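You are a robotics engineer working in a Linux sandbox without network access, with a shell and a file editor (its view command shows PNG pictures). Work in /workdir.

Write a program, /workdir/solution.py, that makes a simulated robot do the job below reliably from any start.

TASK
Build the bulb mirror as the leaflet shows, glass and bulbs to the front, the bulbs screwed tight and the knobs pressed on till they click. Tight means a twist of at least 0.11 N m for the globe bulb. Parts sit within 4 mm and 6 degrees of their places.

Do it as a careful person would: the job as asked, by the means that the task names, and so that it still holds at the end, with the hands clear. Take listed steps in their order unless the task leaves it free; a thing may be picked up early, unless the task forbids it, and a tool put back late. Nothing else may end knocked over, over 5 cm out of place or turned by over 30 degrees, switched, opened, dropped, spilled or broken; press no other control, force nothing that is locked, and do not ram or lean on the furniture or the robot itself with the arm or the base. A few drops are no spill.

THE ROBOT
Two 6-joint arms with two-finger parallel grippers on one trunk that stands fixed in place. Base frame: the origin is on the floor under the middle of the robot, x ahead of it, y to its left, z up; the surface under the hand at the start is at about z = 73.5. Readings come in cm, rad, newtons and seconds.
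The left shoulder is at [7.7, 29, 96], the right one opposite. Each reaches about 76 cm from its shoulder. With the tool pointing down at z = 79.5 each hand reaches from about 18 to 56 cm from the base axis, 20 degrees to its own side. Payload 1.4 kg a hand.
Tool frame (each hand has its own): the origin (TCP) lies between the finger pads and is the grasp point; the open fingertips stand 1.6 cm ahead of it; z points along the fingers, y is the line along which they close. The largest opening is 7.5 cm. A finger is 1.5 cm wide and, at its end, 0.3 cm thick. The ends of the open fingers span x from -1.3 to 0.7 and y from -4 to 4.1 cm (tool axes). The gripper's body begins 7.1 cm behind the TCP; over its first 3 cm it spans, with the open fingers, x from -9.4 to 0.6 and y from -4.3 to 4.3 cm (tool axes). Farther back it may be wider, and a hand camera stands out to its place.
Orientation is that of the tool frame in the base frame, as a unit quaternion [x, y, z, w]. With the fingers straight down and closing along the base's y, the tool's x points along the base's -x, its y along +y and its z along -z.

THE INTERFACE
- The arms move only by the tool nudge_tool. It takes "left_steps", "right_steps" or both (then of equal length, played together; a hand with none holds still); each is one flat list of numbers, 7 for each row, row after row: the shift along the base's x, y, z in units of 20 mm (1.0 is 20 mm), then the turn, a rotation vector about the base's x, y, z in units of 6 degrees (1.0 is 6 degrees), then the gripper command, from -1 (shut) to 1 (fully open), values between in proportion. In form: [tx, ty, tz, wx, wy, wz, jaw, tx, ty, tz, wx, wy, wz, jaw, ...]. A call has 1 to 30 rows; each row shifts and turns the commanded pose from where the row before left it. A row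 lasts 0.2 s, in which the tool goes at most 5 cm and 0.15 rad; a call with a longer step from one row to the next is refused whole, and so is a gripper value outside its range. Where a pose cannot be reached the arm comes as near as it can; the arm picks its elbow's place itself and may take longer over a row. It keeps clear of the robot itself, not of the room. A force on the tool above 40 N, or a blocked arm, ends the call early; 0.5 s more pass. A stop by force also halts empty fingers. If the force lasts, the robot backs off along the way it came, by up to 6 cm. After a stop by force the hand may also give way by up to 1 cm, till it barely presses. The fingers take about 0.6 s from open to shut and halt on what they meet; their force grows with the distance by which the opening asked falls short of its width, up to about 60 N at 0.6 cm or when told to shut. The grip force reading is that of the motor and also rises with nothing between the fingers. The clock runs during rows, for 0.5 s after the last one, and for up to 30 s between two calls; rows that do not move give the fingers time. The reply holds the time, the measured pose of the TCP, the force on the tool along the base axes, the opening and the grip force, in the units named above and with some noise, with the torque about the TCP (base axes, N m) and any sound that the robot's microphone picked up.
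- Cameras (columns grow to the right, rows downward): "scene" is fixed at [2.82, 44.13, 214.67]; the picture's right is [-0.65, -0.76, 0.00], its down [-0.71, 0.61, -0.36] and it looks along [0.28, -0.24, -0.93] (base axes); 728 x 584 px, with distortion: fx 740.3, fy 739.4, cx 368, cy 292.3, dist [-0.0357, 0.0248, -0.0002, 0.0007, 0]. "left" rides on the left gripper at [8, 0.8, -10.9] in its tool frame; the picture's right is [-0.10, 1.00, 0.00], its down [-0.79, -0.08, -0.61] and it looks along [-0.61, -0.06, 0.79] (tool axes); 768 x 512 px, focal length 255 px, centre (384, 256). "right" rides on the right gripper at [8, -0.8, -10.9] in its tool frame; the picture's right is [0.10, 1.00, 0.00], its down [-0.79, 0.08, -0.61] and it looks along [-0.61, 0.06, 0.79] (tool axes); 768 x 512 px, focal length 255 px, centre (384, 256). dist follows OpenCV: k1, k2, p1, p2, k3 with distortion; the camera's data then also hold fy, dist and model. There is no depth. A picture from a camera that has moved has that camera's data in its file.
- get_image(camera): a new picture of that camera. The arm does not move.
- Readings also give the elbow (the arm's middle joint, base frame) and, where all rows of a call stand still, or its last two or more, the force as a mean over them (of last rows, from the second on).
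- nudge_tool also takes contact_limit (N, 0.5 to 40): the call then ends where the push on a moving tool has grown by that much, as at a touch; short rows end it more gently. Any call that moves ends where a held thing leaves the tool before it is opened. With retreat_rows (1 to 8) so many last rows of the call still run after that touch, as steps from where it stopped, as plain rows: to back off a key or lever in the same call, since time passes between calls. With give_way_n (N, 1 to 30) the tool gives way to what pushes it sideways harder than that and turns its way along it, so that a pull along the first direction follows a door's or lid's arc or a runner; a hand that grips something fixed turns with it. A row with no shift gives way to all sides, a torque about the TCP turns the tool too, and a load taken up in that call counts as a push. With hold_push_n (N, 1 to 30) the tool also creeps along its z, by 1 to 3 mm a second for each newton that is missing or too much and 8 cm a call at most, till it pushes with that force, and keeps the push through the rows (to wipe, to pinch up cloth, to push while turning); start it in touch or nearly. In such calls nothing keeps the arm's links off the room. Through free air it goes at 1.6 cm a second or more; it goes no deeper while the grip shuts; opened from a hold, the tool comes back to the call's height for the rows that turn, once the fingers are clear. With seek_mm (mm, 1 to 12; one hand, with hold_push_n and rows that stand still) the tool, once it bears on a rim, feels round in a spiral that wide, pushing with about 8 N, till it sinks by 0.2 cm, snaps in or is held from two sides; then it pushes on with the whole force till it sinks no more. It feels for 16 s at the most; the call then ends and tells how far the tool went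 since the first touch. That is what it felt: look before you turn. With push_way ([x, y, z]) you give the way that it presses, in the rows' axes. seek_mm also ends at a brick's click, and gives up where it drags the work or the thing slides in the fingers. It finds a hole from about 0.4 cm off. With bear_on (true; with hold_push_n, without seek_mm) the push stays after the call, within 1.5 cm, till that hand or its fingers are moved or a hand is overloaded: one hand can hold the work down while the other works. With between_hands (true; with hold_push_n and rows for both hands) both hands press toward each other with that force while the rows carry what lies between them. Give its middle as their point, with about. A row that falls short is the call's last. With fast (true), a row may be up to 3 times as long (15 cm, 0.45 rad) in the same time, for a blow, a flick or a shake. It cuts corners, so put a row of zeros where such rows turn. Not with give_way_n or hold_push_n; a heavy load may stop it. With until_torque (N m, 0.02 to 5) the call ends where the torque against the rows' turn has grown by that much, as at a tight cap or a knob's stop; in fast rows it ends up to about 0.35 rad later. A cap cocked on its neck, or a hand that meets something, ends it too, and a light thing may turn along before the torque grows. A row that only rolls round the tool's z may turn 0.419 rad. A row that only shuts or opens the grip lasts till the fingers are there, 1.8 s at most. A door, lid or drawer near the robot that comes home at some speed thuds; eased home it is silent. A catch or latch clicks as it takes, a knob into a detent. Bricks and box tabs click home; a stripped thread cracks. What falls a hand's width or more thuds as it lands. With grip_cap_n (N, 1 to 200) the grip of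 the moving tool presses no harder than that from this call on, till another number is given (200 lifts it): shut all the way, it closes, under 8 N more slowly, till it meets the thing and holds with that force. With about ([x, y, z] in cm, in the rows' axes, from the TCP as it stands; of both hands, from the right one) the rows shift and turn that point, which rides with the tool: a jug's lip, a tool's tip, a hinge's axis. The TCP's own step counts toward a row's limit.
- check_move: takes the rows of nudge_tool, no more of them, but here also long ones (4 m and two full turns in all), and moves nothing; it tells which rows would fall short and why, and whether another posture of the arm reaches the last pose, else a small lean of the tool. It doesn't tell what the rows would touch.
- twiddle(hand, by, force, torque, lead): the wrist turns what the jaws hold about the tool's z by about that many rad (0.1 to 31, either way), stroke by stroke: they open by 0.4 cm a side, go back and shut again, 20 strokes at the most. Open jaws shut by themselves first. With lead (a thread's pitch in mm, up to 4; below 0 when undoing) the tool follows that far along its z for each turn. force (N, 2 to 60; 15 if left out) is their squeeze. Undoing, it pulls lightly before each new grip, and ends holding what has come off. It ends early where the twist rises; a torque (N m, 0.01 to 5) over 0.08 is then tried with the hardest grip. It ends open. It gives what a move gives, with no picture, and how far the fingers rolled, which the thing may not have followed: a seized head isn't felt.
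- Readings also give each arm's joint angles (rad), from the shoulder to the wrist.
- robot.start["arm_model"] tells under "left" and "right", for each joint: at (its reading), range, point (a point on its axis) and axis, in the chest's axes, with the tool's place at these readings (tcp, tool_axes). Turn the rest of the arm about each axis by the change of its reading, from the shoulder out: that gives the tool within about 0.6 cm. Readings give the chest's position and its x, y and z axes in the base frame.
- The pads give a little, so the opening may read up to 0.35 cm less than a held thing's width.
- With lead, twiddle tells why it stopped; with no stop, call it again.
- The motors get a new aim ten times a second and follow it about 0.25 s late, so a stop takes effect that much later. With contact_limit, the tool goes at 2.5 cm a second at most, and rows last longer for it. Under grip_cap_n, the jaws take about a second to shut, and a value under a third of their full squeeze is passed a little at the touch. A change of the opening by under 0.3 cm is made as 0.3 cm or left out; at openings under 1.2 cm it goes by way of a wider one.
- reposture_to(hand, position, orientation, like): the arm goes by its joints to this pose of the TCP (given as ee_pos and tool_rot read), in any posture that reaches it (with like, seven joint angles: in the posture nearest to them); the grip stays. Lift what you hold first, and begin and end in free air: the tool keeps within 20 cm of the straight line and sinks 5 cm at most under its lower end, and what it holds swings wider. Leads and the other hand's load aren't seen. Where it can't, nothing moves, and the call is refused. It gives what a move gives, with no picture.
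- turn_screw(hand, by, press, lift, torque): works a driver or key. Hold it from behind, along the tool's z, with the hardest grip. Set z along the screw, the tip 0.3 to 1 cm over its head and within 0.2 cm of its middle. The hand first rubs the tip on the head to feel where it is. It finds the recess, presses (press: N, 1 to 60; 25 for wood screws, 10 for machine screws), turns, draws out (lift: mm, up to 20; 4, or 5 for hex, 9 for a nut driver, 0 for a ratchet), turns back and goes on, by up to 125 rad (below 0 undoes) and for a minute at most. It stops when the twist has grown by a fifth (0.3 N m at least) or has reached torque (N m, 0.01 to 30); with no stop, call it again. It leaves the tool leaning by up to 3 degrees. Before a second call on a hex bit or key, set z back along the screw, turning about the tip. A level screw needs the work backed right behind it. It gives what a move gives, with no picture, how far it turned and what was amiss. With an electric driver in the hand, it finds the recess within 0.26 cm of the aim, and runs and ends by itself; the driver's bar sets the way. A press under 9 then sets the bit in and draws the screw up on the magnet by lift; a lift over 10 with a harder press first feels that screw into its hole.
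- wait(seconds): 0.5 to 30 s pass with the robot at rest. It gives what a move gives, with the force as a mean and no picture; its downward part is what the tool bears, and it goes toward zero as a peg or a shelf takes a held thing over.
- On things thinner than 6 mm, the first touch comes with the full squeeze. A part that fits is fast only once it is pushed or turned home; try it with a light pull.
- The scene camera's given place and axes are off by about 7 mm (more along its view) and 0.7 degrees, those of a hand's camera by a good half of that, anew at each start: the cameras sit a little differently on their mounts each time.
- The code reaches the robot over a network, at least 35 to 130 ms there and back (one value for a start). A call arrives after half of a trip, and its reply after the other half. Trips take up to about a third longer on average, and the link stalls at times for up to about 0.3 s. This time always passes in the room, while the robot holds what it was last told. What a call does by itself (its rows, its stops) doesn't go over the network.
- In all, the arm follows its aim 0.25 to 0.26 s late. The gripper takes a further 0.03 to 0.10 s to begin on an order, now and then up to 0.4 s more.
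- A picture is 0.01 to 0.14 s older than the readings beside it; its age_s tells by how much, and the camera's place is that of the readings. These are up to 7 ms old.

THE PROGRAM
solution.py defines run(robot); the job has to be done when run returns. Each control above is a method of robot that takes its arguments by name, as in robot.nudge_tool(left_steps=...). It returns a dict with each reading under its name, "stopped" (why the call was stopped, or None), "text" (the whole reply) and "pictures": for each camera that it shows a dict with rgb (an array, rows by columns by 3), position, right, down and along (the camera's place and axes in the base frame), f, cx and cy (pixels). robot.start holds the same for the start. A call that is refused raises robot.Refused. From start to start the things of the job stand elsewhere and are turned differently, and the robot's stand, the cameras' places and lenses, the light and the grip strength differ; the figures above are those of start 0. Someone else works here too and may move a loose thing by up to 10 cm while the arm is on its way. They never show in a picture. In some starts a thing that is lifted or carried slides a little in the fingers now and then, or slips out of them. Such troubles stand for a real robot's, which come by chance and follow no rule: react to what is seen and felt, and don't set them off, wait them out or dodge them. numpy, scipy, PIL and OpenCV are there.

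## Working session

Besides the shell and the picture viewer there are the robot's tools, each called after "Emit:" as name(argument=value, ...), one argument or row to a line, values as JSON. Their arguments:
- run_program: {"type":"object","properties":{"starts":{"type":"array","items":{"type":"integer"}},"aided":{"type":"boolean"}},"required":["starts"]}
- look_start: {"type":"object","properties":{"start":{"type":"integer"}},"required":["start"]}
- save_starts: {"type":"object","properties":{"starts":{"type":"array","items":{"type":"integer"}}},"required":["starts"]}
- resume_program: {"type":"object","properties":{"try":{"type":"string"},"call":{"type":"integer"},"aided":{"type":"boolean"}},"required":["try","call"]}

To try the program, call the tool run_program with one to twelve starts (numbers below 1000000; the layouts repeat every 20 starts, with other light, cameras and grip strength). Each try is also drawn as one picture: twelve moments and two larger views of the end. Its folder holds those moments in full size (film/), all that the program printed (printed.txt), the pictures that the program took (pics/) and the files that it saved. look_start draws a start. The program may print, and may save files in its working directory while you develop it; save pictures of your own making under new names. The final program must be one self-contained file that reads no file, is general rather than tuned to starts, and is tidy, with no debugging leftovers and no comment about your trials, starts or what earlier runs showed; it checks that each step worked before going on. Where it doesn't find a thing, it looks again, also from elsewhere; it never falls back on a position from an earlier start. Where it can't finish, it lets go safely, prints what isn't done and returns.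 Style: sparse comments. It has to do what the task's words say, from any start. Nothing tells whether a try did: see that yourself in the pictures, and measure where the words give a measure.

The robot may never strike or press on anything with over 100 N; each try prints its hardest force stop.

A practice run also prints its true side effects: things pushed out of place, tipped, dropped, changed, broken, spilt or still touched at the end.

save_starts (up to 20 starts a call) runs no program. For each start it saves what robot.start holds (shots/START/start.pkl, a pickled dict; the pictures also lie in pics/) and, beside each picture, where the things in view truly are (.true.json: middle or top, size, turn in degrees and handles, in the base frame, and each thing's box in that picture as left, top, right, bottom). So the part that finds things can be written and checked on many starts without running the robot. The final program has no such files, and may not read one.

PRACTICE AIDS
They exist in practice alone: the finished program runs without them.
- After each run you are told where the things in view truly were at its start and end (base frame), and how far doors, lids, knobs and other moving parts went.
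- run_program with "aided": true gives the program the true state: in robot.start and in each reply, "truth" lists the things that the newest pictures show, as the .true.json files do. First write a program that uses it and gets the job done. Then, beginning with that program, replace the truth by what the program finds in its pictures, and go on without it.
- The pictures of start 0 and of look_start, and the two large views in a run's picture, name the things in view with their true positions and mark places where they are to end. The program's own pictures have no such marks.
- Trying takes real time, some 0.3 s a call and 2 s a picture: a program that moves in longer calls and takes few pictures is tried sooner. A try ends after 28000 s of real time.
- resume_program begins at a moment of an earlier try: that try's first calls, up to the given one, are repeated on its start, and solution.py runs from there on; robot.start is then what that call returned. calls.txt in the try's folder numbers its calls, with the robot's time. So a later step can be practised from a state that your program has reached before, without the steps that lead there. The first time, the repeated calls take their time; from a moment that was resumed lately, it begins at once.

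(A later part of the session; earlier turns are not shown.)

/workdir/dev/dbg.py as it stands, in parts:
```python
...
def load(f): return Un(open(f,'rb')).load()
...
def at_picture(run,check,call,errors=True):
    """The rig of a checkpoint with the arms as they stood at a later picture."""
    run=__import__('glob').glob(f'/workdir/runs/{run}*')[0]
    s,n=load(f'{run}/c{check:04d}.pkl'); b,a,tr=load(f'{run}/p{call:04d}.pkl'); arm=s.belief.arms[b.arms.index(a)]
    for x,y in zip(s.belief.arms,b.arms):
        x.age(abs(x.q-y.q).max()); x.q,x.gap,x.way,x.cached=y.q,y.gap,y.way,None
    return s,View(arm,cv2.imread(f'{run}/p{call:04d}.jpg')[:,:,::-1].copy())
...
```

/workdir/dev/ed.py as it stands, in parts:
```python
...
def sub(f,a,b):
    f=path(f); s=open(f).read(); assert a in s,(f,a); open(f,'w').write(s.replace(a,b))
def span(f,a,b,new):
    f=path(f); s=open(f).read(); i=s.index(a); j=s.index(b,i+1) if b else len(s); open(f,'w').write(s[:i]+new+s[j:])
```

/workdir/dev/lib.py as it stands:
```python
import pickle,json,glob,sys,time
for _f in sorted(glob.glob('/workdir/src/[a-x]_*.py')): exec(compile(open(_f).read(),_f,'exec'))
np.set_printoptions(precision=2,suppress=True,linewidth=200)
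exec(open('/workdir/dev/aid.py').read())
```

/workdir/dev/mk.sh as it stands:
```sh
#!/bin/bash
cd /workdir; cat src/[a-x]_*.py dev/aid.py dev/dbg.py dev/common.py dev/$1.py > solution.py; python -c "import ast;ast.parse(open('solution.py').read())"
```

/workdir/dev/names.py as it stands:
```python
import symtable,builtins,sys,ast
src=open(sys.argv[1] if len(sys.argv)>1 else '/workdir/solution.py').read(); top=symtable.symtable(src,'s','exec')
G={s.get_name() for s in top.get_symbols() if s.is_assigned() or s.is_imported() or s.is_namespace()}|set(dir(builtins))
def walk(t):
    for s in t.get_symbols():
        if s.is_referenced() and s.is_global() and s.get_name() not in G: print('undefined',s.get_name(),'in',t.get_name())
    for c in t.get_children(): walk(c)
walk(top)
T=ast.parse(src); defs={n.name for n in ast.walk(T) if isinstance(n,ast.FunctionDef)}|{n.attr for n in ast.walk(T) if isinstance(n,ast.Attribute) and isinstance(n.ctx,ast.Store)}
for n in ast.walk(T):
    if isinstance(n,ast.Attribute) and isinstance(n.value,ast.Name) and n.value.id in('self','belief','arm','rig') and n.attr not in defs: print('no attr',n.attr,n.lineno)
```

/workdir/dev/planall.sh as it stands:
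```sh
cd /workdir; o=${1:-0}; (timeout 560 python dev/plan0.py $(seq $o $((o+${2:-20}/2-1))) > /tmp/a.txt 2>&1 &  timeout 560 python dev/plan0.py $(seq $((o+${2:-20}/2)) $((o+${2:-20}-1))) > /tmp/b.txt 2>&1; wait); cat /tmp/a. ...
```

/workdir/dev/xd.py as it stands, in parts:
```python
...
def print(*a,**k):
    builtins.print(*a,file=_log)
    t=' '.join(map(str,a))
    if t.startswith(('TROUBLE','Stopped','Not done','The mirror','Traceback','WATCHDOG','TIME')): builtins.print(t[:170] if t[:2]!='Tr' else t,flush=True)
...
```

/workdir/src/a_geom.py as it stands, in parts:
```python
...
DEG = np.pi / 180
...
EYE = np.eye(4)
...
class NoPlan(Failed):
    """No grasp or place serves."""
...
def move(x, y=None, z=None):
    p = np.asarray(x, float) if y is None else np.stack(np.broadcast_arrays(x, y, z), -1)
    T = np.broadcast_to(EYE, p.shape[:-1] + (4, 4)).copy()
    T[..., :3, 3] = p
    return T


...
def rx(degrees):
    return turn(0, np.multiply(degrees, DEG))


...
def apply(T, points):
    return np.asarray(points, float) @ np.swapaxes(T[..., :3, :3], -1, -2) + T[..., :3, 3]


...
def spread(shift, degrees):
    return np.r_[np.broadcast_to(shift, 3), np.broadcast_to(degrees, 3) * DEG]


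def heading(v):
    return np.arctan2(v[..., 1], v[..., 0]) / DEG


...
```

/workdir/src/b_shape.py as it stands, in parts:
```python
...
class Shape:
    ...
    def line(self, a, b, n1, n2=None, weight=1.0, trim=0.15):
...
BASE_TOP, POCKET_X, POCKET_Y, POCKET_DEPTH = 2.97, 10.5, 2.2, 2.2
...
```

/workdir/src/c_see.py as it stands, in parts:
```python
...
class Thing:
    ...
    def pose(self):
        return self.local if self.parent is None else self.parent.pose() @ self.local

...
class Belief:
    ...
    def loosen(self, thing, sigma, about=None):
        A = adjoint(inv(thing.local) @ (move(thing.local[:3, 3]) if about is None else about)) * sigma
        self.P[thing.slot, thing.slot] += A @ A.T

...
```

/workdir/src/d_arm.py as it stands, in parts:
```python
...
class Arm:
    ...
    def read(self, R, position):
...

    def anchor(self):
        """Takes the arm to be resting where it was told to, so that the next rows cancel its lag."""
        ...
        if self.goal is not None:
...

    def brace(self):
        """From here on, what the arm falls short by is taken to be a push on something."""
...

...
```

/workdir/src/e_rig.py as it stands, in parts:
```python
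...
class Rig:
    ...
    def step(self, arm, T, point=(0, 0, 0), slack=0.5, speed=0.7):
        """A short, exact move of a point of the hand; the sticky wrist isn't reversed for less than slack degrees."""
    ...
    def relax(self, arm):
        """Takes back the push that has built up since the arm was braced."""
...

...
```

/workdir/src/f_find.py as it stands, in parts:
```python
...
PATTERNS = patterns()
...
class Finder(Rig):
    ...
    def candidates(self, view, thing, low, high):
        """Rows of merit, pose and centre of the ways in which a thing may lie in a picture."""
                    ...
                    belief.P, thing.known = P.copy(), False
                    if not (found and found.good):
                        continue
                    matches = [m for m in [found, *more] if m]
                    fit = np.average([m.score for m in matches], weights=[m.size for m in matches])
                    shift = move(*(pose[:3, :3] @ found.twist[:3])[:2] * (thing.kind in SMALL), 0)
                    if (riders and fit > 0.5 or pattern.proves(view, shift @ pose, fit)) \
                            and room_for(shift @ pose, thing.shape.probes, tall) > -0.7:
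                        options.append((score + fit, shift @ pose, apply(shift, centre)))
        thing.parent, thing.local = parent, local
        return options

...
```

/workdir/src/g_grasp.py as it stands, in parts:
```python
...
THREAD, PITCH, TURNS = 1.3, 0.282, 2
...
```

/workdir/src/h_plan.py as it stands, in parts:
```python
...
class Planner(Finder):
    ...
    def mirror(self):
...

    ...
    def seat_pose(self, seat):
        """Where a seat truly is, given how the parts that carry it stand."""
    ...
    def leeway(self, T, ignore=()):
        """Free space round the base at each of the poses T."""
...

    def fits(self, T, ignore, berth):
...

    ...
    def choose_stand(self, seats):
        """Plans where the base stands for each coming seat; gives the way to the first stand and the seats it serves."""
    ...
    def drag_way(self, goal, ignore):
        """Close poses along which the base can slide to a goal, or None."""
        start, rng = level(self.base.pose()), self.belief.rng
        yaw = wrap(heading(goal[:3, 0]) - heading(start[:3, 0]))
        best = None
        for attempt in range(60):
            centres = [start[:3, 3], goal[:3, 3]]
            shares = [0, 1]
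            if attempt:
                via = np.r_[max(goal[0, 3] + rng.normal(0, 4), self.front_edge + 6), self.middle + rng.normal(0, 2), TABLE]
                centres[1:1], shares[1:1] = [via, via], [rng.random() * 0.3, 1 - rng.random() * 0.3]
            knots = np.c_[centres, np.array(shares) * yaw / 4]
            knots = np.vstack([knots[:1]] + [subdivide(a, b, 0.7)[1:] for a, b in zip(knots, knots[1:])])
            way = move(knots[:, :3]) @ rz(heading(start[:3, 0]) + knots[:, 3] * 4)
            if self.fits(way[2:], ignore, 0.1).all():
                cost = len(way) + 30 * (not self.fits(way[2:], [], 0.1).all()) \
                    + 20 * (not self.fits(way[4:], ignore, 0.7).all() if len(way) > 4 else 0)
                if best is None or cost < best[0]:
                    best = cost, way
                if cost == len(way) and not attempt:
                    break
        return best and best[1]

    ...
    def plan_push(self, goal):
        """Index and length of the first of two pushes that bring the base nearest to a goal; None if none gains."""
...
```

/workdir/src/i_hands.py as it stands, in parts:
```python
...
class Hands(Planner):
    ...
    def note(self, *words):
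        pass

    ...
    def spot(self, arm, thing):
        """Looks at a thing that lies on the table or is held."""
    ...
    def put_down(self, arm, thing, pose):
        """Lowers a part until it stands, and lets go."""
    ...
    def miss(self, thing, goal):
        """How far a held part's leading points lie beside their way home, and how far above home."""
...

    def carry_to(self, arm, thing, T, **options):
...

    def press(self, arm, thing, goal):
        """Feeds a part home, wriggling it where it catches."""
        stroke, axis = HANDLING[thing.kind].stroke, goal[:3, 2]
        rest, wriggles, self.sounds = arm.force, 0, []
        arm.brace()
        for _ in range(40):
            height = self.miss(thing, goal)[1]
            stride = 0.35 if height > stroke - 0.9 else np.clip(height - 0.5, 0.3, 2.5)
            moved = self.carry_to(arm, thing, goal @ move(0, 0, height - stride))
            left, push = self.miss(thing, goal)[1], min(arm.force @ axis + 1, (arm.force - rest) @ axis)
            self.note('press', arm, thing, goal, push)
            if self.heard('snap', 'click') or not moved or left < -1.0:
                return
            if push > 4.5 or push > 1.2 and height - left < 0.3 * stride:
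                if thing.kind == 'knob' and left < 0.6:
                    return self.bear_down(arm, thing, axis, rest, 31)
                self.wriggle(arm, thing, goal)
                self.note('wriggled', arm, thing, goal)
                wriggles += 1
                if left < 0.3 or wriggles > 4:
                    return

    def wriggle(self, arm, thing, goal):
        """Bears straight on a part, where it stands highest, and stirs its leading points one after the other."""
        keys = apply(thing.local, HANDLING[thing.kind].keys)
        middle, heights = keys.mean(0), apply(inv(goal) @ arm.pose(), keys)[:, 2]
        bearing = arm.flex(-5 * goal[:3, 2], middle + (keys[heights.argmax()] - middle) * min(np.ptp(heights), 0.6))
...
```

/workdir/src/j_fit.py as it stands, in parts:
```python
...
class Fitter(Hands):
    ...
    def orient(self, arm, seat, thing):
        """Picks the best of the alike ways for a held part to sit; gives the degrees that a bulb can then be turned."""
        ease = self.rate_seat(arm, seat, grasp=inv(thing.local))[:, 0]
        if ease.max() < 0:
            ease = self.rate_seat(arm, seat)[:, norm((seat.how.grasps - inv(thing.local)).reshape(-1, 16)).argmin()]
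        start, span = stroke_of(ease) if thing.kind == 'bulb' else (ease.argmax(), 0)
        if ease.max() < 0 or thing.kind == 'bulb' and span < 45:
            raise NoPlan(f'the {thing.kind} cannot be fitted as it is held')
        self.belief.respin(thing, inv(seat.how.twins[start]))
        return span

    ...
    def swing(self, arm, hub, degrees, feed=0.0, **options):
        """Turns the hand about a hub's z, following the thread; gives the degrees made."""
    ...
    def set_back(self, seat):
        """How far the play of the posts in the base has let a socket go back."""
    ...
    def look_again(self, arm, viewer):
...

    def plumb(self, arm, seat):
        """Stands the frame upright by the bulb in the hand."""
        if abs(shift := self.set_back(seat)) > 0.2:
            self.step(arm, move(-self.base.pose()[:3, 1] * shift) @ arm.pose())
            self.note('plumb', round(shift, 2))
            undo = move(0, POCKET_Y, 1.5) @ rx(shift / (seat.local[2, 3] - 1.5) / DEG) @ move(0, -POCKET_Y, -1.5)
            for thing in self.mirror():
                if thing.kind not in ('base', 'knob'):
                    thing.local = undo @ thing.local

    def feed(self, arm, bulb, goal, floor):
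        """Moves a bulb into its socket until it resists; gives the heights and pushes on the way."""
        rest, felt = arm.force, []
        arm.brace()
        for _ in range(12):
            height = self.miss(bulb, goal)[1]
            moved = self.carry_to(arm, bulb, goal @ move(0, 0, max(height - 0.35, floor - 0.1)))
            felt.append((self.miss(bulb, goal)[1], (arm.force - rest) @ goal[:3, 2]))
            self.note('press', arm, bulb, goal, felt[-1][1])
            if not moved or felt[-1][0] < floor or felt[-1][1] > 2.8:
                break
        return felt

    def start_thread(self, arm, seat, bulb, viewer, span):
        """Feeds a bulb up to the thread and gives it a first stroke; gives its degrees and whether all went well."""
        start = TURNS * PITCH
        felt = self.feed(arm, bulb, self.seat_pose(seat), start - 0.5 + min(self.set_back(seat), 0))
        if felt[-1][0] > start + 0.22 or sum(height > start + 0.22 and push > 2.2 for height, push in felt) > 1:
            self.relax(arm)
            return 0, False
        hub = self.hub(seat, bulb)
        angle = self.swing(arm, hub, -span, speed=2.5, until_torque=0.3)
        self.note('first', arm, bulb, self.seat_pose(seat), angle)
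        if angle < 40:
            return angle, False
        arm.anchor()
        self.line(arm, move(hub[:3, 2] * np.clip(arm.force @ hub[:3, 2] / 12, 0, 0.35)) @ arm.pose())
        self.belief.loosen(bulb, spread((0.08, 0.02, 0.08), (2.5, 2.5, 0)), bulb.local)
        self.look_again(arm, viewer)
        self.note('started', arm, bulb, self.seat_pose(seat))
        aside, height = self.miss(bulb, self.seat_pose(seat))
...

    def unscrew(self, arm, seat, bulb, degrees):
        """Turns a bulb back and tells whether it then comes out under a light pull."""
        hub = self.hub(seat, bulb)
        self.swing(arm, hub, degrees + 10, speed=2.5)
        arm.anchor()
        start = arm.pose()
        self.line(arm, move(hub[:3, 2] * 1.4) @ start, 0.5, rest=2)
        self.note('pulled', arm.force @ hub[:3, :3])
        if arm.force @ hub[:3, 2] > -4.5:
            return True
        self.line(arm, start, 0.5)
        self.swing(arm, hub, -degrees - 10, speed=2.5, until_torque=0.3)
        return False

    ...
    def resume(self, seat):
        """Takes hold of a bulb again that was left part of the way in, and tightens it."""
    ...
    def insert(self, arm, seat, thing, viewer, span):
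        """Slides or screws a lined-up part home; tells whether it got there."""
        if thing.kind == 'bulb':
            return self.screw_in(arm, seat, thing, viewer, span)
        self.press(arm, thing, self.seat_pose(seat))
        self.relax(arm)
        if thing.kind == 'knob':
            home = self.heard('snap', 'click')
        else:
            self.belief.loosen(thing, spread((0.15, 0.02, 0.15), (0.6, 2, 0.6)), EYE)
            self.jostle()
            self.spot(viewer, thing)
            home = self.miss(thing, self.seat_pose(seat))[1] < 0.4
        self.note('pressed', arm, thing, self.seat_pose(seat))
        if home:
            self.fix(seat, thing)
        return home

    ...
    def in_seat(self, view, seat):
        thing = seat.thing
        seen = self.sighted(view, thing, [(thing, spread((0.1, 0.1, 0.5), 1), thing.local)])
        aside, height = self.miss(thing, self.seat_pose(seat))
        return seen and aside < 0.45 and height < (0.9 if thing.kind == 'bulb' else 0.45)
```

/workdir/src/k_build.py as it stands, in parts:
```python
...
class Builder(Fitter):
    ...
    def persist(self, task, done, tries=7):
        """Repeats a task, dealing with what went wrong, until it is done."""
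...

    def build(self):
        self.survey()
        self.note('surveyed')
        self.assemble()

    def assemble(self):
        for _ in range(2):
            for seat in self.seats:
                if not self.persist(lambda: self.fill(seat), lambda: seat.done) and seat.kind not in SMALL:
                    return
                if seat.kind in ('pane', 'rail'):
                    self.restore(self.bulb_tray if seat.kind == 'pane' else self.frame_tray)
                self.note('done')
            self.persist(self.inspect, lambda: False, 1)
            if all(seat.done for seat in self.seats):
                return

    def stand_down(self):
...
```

View /workdir/v/a.png

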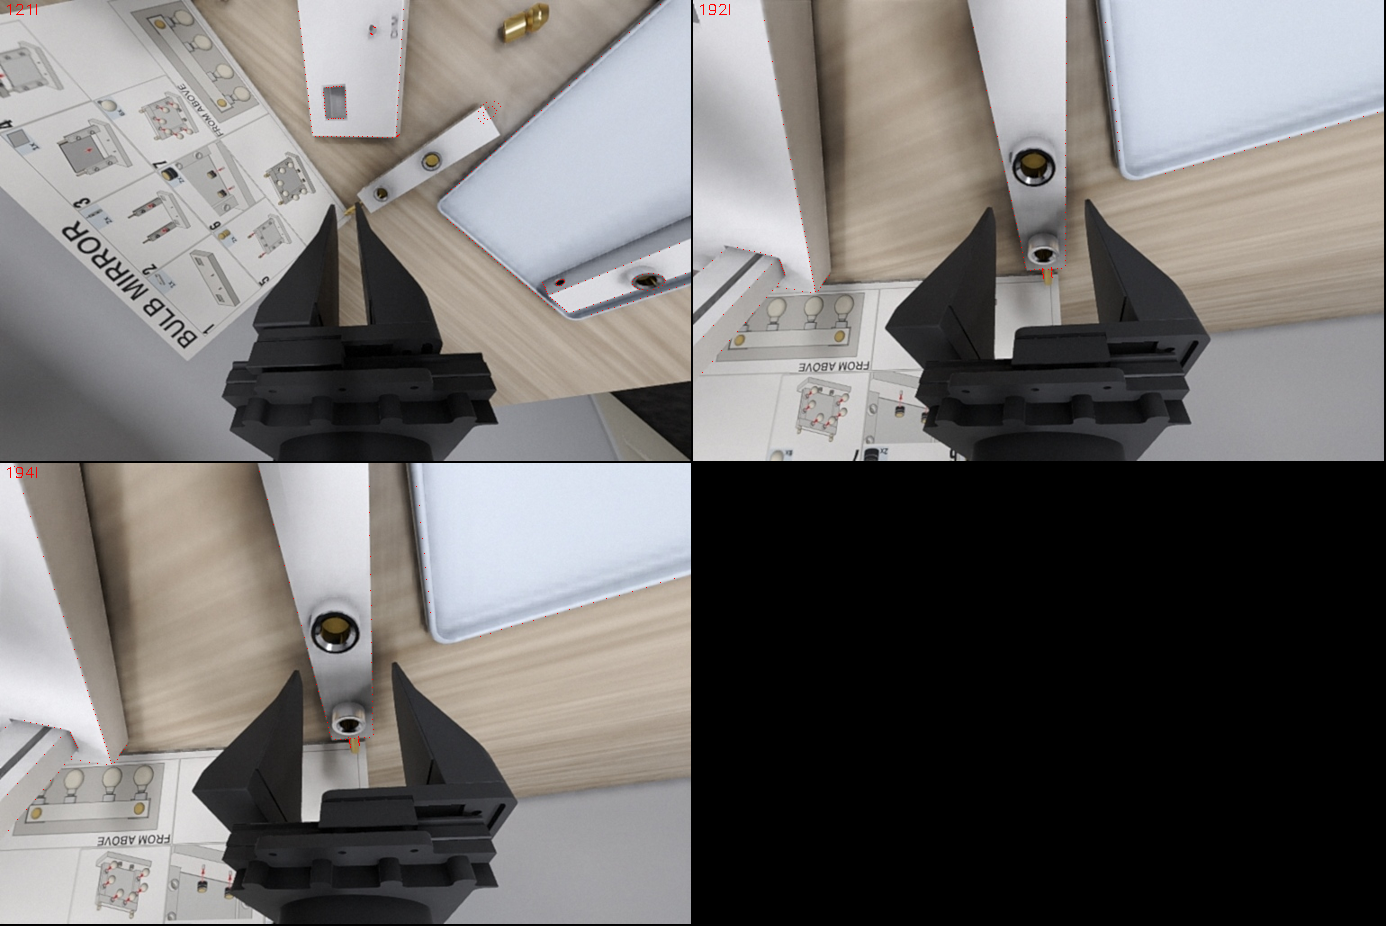

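```bash
cd /workdir; cat > dev/t.py <<'EOF'
exec(open('/workdir/dev/ed.py').read())
sub('h_plan',"""        best = None
        for attempt in range(60):""","""        best, berth = None, min(self.leeway(start, ignore) - 0.2, 0.1)
        for attempt in range(60):""")
sub('h_plan',"if self.fits(way[2:], ignore, 0.1).all():","if self.fits(way[2:], ignore, berth).all():")
sub('f_find',"""                        options.append((score + fit, shift @ pose, apply(shift, centre)))
""","""                        options.append((score + fit + 0.3 * (pattern is PATTERNS[thing.kind][0]), shift @ pose, apply(shift, centre)))
""")
sub('i_hands','def press(self, arm, thing, goal):','def press(self, arm, thing, goal, viewer):')
sub('i_hands',"""                if left < 0.3 or wriggles > 4:
                    return
""","""                if left < 0.3 or wriggles > 4:
                    return
                if thing.kind == 'pane':
                    self.belief.loosen(thing, spread((0.1, 0.01, 0.1), (0.2, 2, 0.2)), EYE)
                    for eye in dict.fromkeys((arm, viewer)):
                        self.spot(eye, thing)
""")
sub('j_fit',"self.press(arm, thing, self.seat_pose(seat))","self.press(arm, thing, self.seat_pose(seat), viewer)")
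span('j_fit','    def plumb(self, arm, seat):','    def unscrew(self','''    def plumb(self, arm, seat):
        """Stands the frame upright by the bulb in the hand."""
        shift, base = self.set_back(seat) - 0.07, self.base.pose()
        if abs(shift) > 0.2:
            undo = move(0, POCKET_Y, 1.5) @ rx(shift / (seat.local[2, 3] - 1.5) / DEG) @ move(0, -POCKET_Y, -1.5)
            goal, rest = move(-base[:3, 1] * shift) @ arm.pose(), arm.force
            for _ in range(4):
                self.step(arm, goal)
                left = np.sign(shift) * (arm.pose() - goal)[:3, 3] @ base[:3, 1]
                self.note('plumb', round(shift, 2), round(left, 2), round((arm.force - rest) @ base[:3, 1], 1))
                if left < 0.12 or abs((arm.force - rest) @ base[:3, 1]) > 6:
                    break
            for thing in self.mirror():
                if thing.kind not in ('base', 'knob'):
                    thing.local = undo @ thing.local

    def feed(self, arm, bulb, goal, floor):
        """Moves a bulb into its socket until it resists; gives the heights and pushes on the way."""
        rest, felt = arm.force, []
        arm.brace()
        for _ in range(12):
            height = self.miss(bulb, goal)[1]
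            moved = self.carry_to(arm, bulb, goal @ move(0, 0, max(height - 0.35, floor - 0.1)))
            felt.append((self.miss(bulb, goal)[1], (arm.force - rest) @ goal[:3, 2]))
            self.note('press', arm, bulb, goal, felt[-1][1])
            if not moved or felt[-1][0] < floor or felt[-1][1] > 2.8:
                break
        return felt

    def start_thread(self, arm, seat, bulb, viewer, span):
        """Feeds a bulb up to the thread and gives it a first stroke; gives its degrees and whether all went well."""
        start, goal, rest = TURNS * PITCH, self.seat_pose(seat), arm.force
        floor = start - 0.5 + min(self.set_back(seat), 0)
        felt = self.feed(arm, bulb, goal, floor)
        if felt[-1][0] > start + 0.22 or sum(height > start + 0.22 and push > 2.2 for height, push in felt) > 1:
            self.relax(arm)
            return 0, False
        hub, angle = self.hub(seat, bulb), 0
        for degrees in (25, span - 25):
            slack = (arm.force - rest) @ hub[:3, 2] < 2.5 and self.miss(bulb, goal)[1] > floor + 0.25
            angle += self.swing(arm, hub, -degrees, 0.25 * slack, speed=2.5, until_torque=0.3)
            self.note('first', arm, bulb, goal, angle, slack)
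            if self.reply['stopped']:
                break
        if angle < 40:
            return angle, False
        arm.anchor()
        self.line(arm, move(hub[:3, 2] * np.clip(arm.force @ hub[:3, 2] / 12, 0, 0.35)) @ arm.pose())
        self.belief.loosen(bulb, spread((0.08, 0.02, 0.08), (2.5, 2.5, 0)), bulb.local)
        self.look_again(arm, viewer)
        self.note('started', arm, bulb, self.seat_pose(seat))
        aside, height = self.miss(bulb, self.seat_pose(seat))
        return angle, aside < 0.6 and height < start + 0.1

''')
sub('j_fit',"""        aside, height = self.miss(thing, self.seat_pose(seat))
        return seen and""","""        aside, height = min(self.miss(thing, T) for T in (self.seat_pose(seat), self.base.pose() @ seat.local))
        return seen and""")
sub('k_build',"""        if ease.max() < 0:
            raise NoPlan(f'there is no place to put the {thing.kind} down')
        self.put_down(arm, thing, poses[(ease > 0).argmax()])
""","""        for pose in poses[ease > 0][:5]:
            with suppress(Blocked):
                return self.put_down(arm, thing, pose)
        raise NoPlan(f'there is no place to put the {thing.kind} down')
""")
sub('k_build',"""    def build(self):""","""    def upright(self):
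        return abs(self.set_back(self.seats[-1])) < 0.33

    def straighten(self):
        \"\"\"Stands the finished frame upright where it leans in the play of its posts.\"\"\"
        if not any(self.resume(seat) for seat in self.seats[:-3:-1]):
            raise NoPlan('no hand can stand the frame upright')

    def build(self):""")
sub('k_build',"""            if all(seat.done for seat in self.seats):
                return
""","""            if all(seat.done for seat in self.seats) and not self.persist(self.straighten, self.upright, 2):
                self.flaws.append('the frame leans')
            if all(seat.done for seat in self.seats):
                return
""")
EOF
python3 dev/t.py; cat dev/ed.py; grep -n "def span" -A12 dev/ed.py | head -0; python3 dev/names.py 2>&1 | tail -3; grep -n "def unscrew" src/j_fit.py
```

```text
def path(f): return '/workdir/'+(f if '/' in f else 'src/'+f+'.py')
def sub(f,a,b):
    f=path(f); s=open(f).read(); assert a in s,(f,a); open(f,'w').write(s.replace(a,b))
def span(f,a,b,new):
    f=path(f); s=open(f).read(); i=s.index(a); j=s.index(b,i+1) if b else len(s); open(f,'w').write(s[:i]+new+s[j:])
190:    def unscrew(self, arm, seat, bulb, degrees):
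```

```bash
cd /workdir; cat > dev/t.py <<'EOF'
exec(open('/workdir/dev/ed.py').read())
sub('k_build',"""            if all(seat.done for seat in self.seats) and not self.persist(self.straighten, self.upright, 2):
                self.flaws.append('the frame leans')
            if all(seat.done for seat in self.seats):
                return
""","""            if all(seat.done for seat in self.seats):
                if not self.persist(self.straighten, self.upright, 2):
                    self.flaws.append('the frame leans')
                return
""")
EOF
python3 dev/t.py; cat > dev/q.py <<'EOF'
exec(open('/workdir/dev/lib.py').read()); exec(open('/workdir/dev/dbg.py').read()); exec(open('/workdir/dev/common.py').read())
rig,n=load('/workdir/runs/029_start88/c0178.pkl')
way,served=rig.choose_stand(rig.seats[2:]); print(way[-1][:2,3],heading(way[-1][:3,1]),len(served),rig.plan_push(way[-1]))
rig,view=at_picture('029_start81',114,121)
post=[t for t in rig.belief.things if t.kind=='post' and t.parent is not rig.base][0]
post.known=False; post.fallen=True; post.parent=None
for o in rig.candidates(view,post,np.array([25,10.]),np.array([60,50.])): print(round(o[0],2),o[1][:3,3],o[1][:3,1].round(1))
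EOF
timeout 300 python3 dev/q.py 2>&1 | tail -12; timeout 280 sh dev/planall.sh 0 20 >/dev/null 2>&1; tail -22 /tmp/c.txt | cut -c1-170
```

```text
[39.04 -2.53] -49.999999999999986 1 (np.int64(42), np.int64(10))
1.62 [40.25 29.61 75.  ] [ 0.  0. -1.]
1.33 [40.35 29.61 76.3 ] [0. 0. 1.]
0 13s OK (46,19|-81) STAND(47,16|30)x3 dl37/41 dl5/5 trayl12/12 poL poL hand paL STAND(51,18|30)x11 pl6(50,18|30) raL trayl11/11 fiL fiL knL knL buR120 buR135 buR150 buR1
1 10s OK (35,12|114) STAND(44,11|20)x3 relay dl36/36 poL poL hand paL STAND(44,11|20)x5 raL fiL fiL knL knR STAND(48,9|0)x6 pl8(47,12|8) pl5(48,9|3) buR90 buR105 buR120 b
2 8s OK (42,6|82) STAND(43,4|-50)x3 dl49/49 poL poL trayr5/5 paR STAND(51,6|-10)x11 pr12(48,7|-33) pr13(52,6|-11) raL fiR fiL knL knL buL120 buR90 buR120 buR120 buR150 bu
3 15s OK (34,1|-32) STAND(41,3|30)x3 relay dl24/24 poL poL hand paL STAND(49,1|0)x11 pl7(42,-1|22) pl14(48,2|-3) raL fiR fiL knL relay knR buR105 buR105 buR150 buR105 buR
4 8s OK (35,15|-94) STAND(41,4|-40)x3 dl21/21 poL poL paR STAND(49,4|0)x11 pr6(42,7|-32) pr19(48,5|-4) raL fiL fiL knL knL buR90 buR90 buR150 buR120 buR150 buR150
5 8s OK (38,-2|-4) STAND(41,-5|-40)x3 dr14/14 poL poL paR STAND(47,-3|-10)x11 pr7(38,-2|-32) pr16(47,-3|-7) raL fiR fiL knL knR buR105 buR90 buR150 buR90 buR150 buR135
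6 8s OK (53,-3|-79) STAND(39,-6|-50)x3 dr21/21 trayl13/13 poL poL trayr19/19 paR trayr18/18 STAND(51,-4|-10)x11 pr12(45,-0|-48) pr21(52,-6|-4) raL trayl13/13 fiR fiL knR 
7 8s OK (52,9|-94) STAND(46,14|30)x3 dl43/46 dl5/5 trayl13/13 poL poL trayr13/13 hand paL trayr13/13 STAND(52,14|30)x11 pl3(46,12|27) pl9(51,14|26) raL trayl13/13 fiL fiL
8 9s OK (50,1|-3) STAND(39,-2|-50)x3 dr26/26 trayl13/13 poL poL trayr19/19 paR trayr19/19 STAND(55,-0|0)x11 pr11(44,3|-48) pr22(51,0|-5) pl7(55,-0|-2) raL trayl14/14 fiR 
9 8s OK (46,12|14) STAND(46,13|30)x3 dl7/7 trayl6/6 poL poL trayr7/7 hand paL trayr7/7 STAND(52,15|30)x11 pl9(52,16|33) raL fiL fiL knL knL buR135 buR135 buR150 buR150 bu
10 13s OK (36,-3|-114) STAND(40,-0|-50)x3 dr24/24 poL poL paR STAND(48,2|0)x11 pr7(37,3|-42) pr25(48,1|2) raL fiR fiL knL relay knR buR120 buR90 buR135 buR90 buR150 buR12
11 8s OK (35,8|-134) STAND(40,6|-30)x3 dl39/39 poL poL paR STAND(48,8|-0)x11 pl5(42,9|-32) pr18(48,8|1) raL fiL fiL knL knL buR90 buR105 buR135 buR120 buR150 buR150
12 11s OK (42,5|-116) STAND(43,4|-50)x3 dl25/25 poL poL trayr5/5 paR STAND(49,8|10)x11 pr12(37,9|-42) pr25(47,6|2) pl5(49,8|8) raL fiL fiL knL relay knR buR105 buR105 buR
13 17s OK (42,-4|120) STAND(37,-7|-50)x3 relay dl58/62 dr6/6 poL poL trayr5/5 paR STAND(49,-1|-10)x11 pr9(34,-2|-47) pr26(42,-4|-0) pr4(43,-1|0) pl10(48,-2|-9) raL fiR fi
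14 9s OK (36,-4|3) STAND(38,-5|-30)x3 dr13/13 poL poL paR STAND(46,-3|-10)x11 pr8(34,-1|-19) pr14(44,-3|-21) pr6(47,-3|-13) raL fiR fiL knL knR buR90 buR105 buR150 buR105
15 8s OK (45,4|142) STAND(40,-1|-50)x3 dl62/62 poL poL trayr14/14 paR trayr13/13 STAND(52,1|-10)x11 pl8(43,3|-47) pr4(45,5|-47) pr21(53,-0|-4) raL fiR fiL knR knL buR105 
16 11s OK (35,2|-19) STAND(40,-2|-40)x3 dr9/9 poL poL paR STAND(48,2|0)x11 pr10(36,1|-28) pr21(47,0|-4) pr3(47,2|-2) raL fiR fiL knL relay knR buR90 buR105 buR135 buR105 
17 10s OK (36,-1|68) STAND(38,-0|-10)x3 dl30/30 poL poL paR STAND(48,2|0)x11 pl15(47,1|-0) raL fiR fiL knL relay knR buR105 buR90 buR120 buR90 buR150 buR135
18 8s OK (56,18|-14) STAND(43,17|30)x3 relay dl20/20 trayl19/19 poL poL trayr19/19 hand paL trayr19/19 STAND(51,17|30)x11 pl12(50,19|25) pl4(51,17|30) raL trayl18/18 fiL 
19 6s OK (35,12|72) STAND(44,11|20)x14 dl20/20 poL poL hand paL raL fiL fiL knR knL buL90 buR120 buR120 buR105 buR150 buR150
```

```bash
cd /workdir; sh dev/mk.sh xf; python3 -c "import ast;ast.parse(open('solution.py').read())"; grep -c deliberate solution.py
```

```text
0
```

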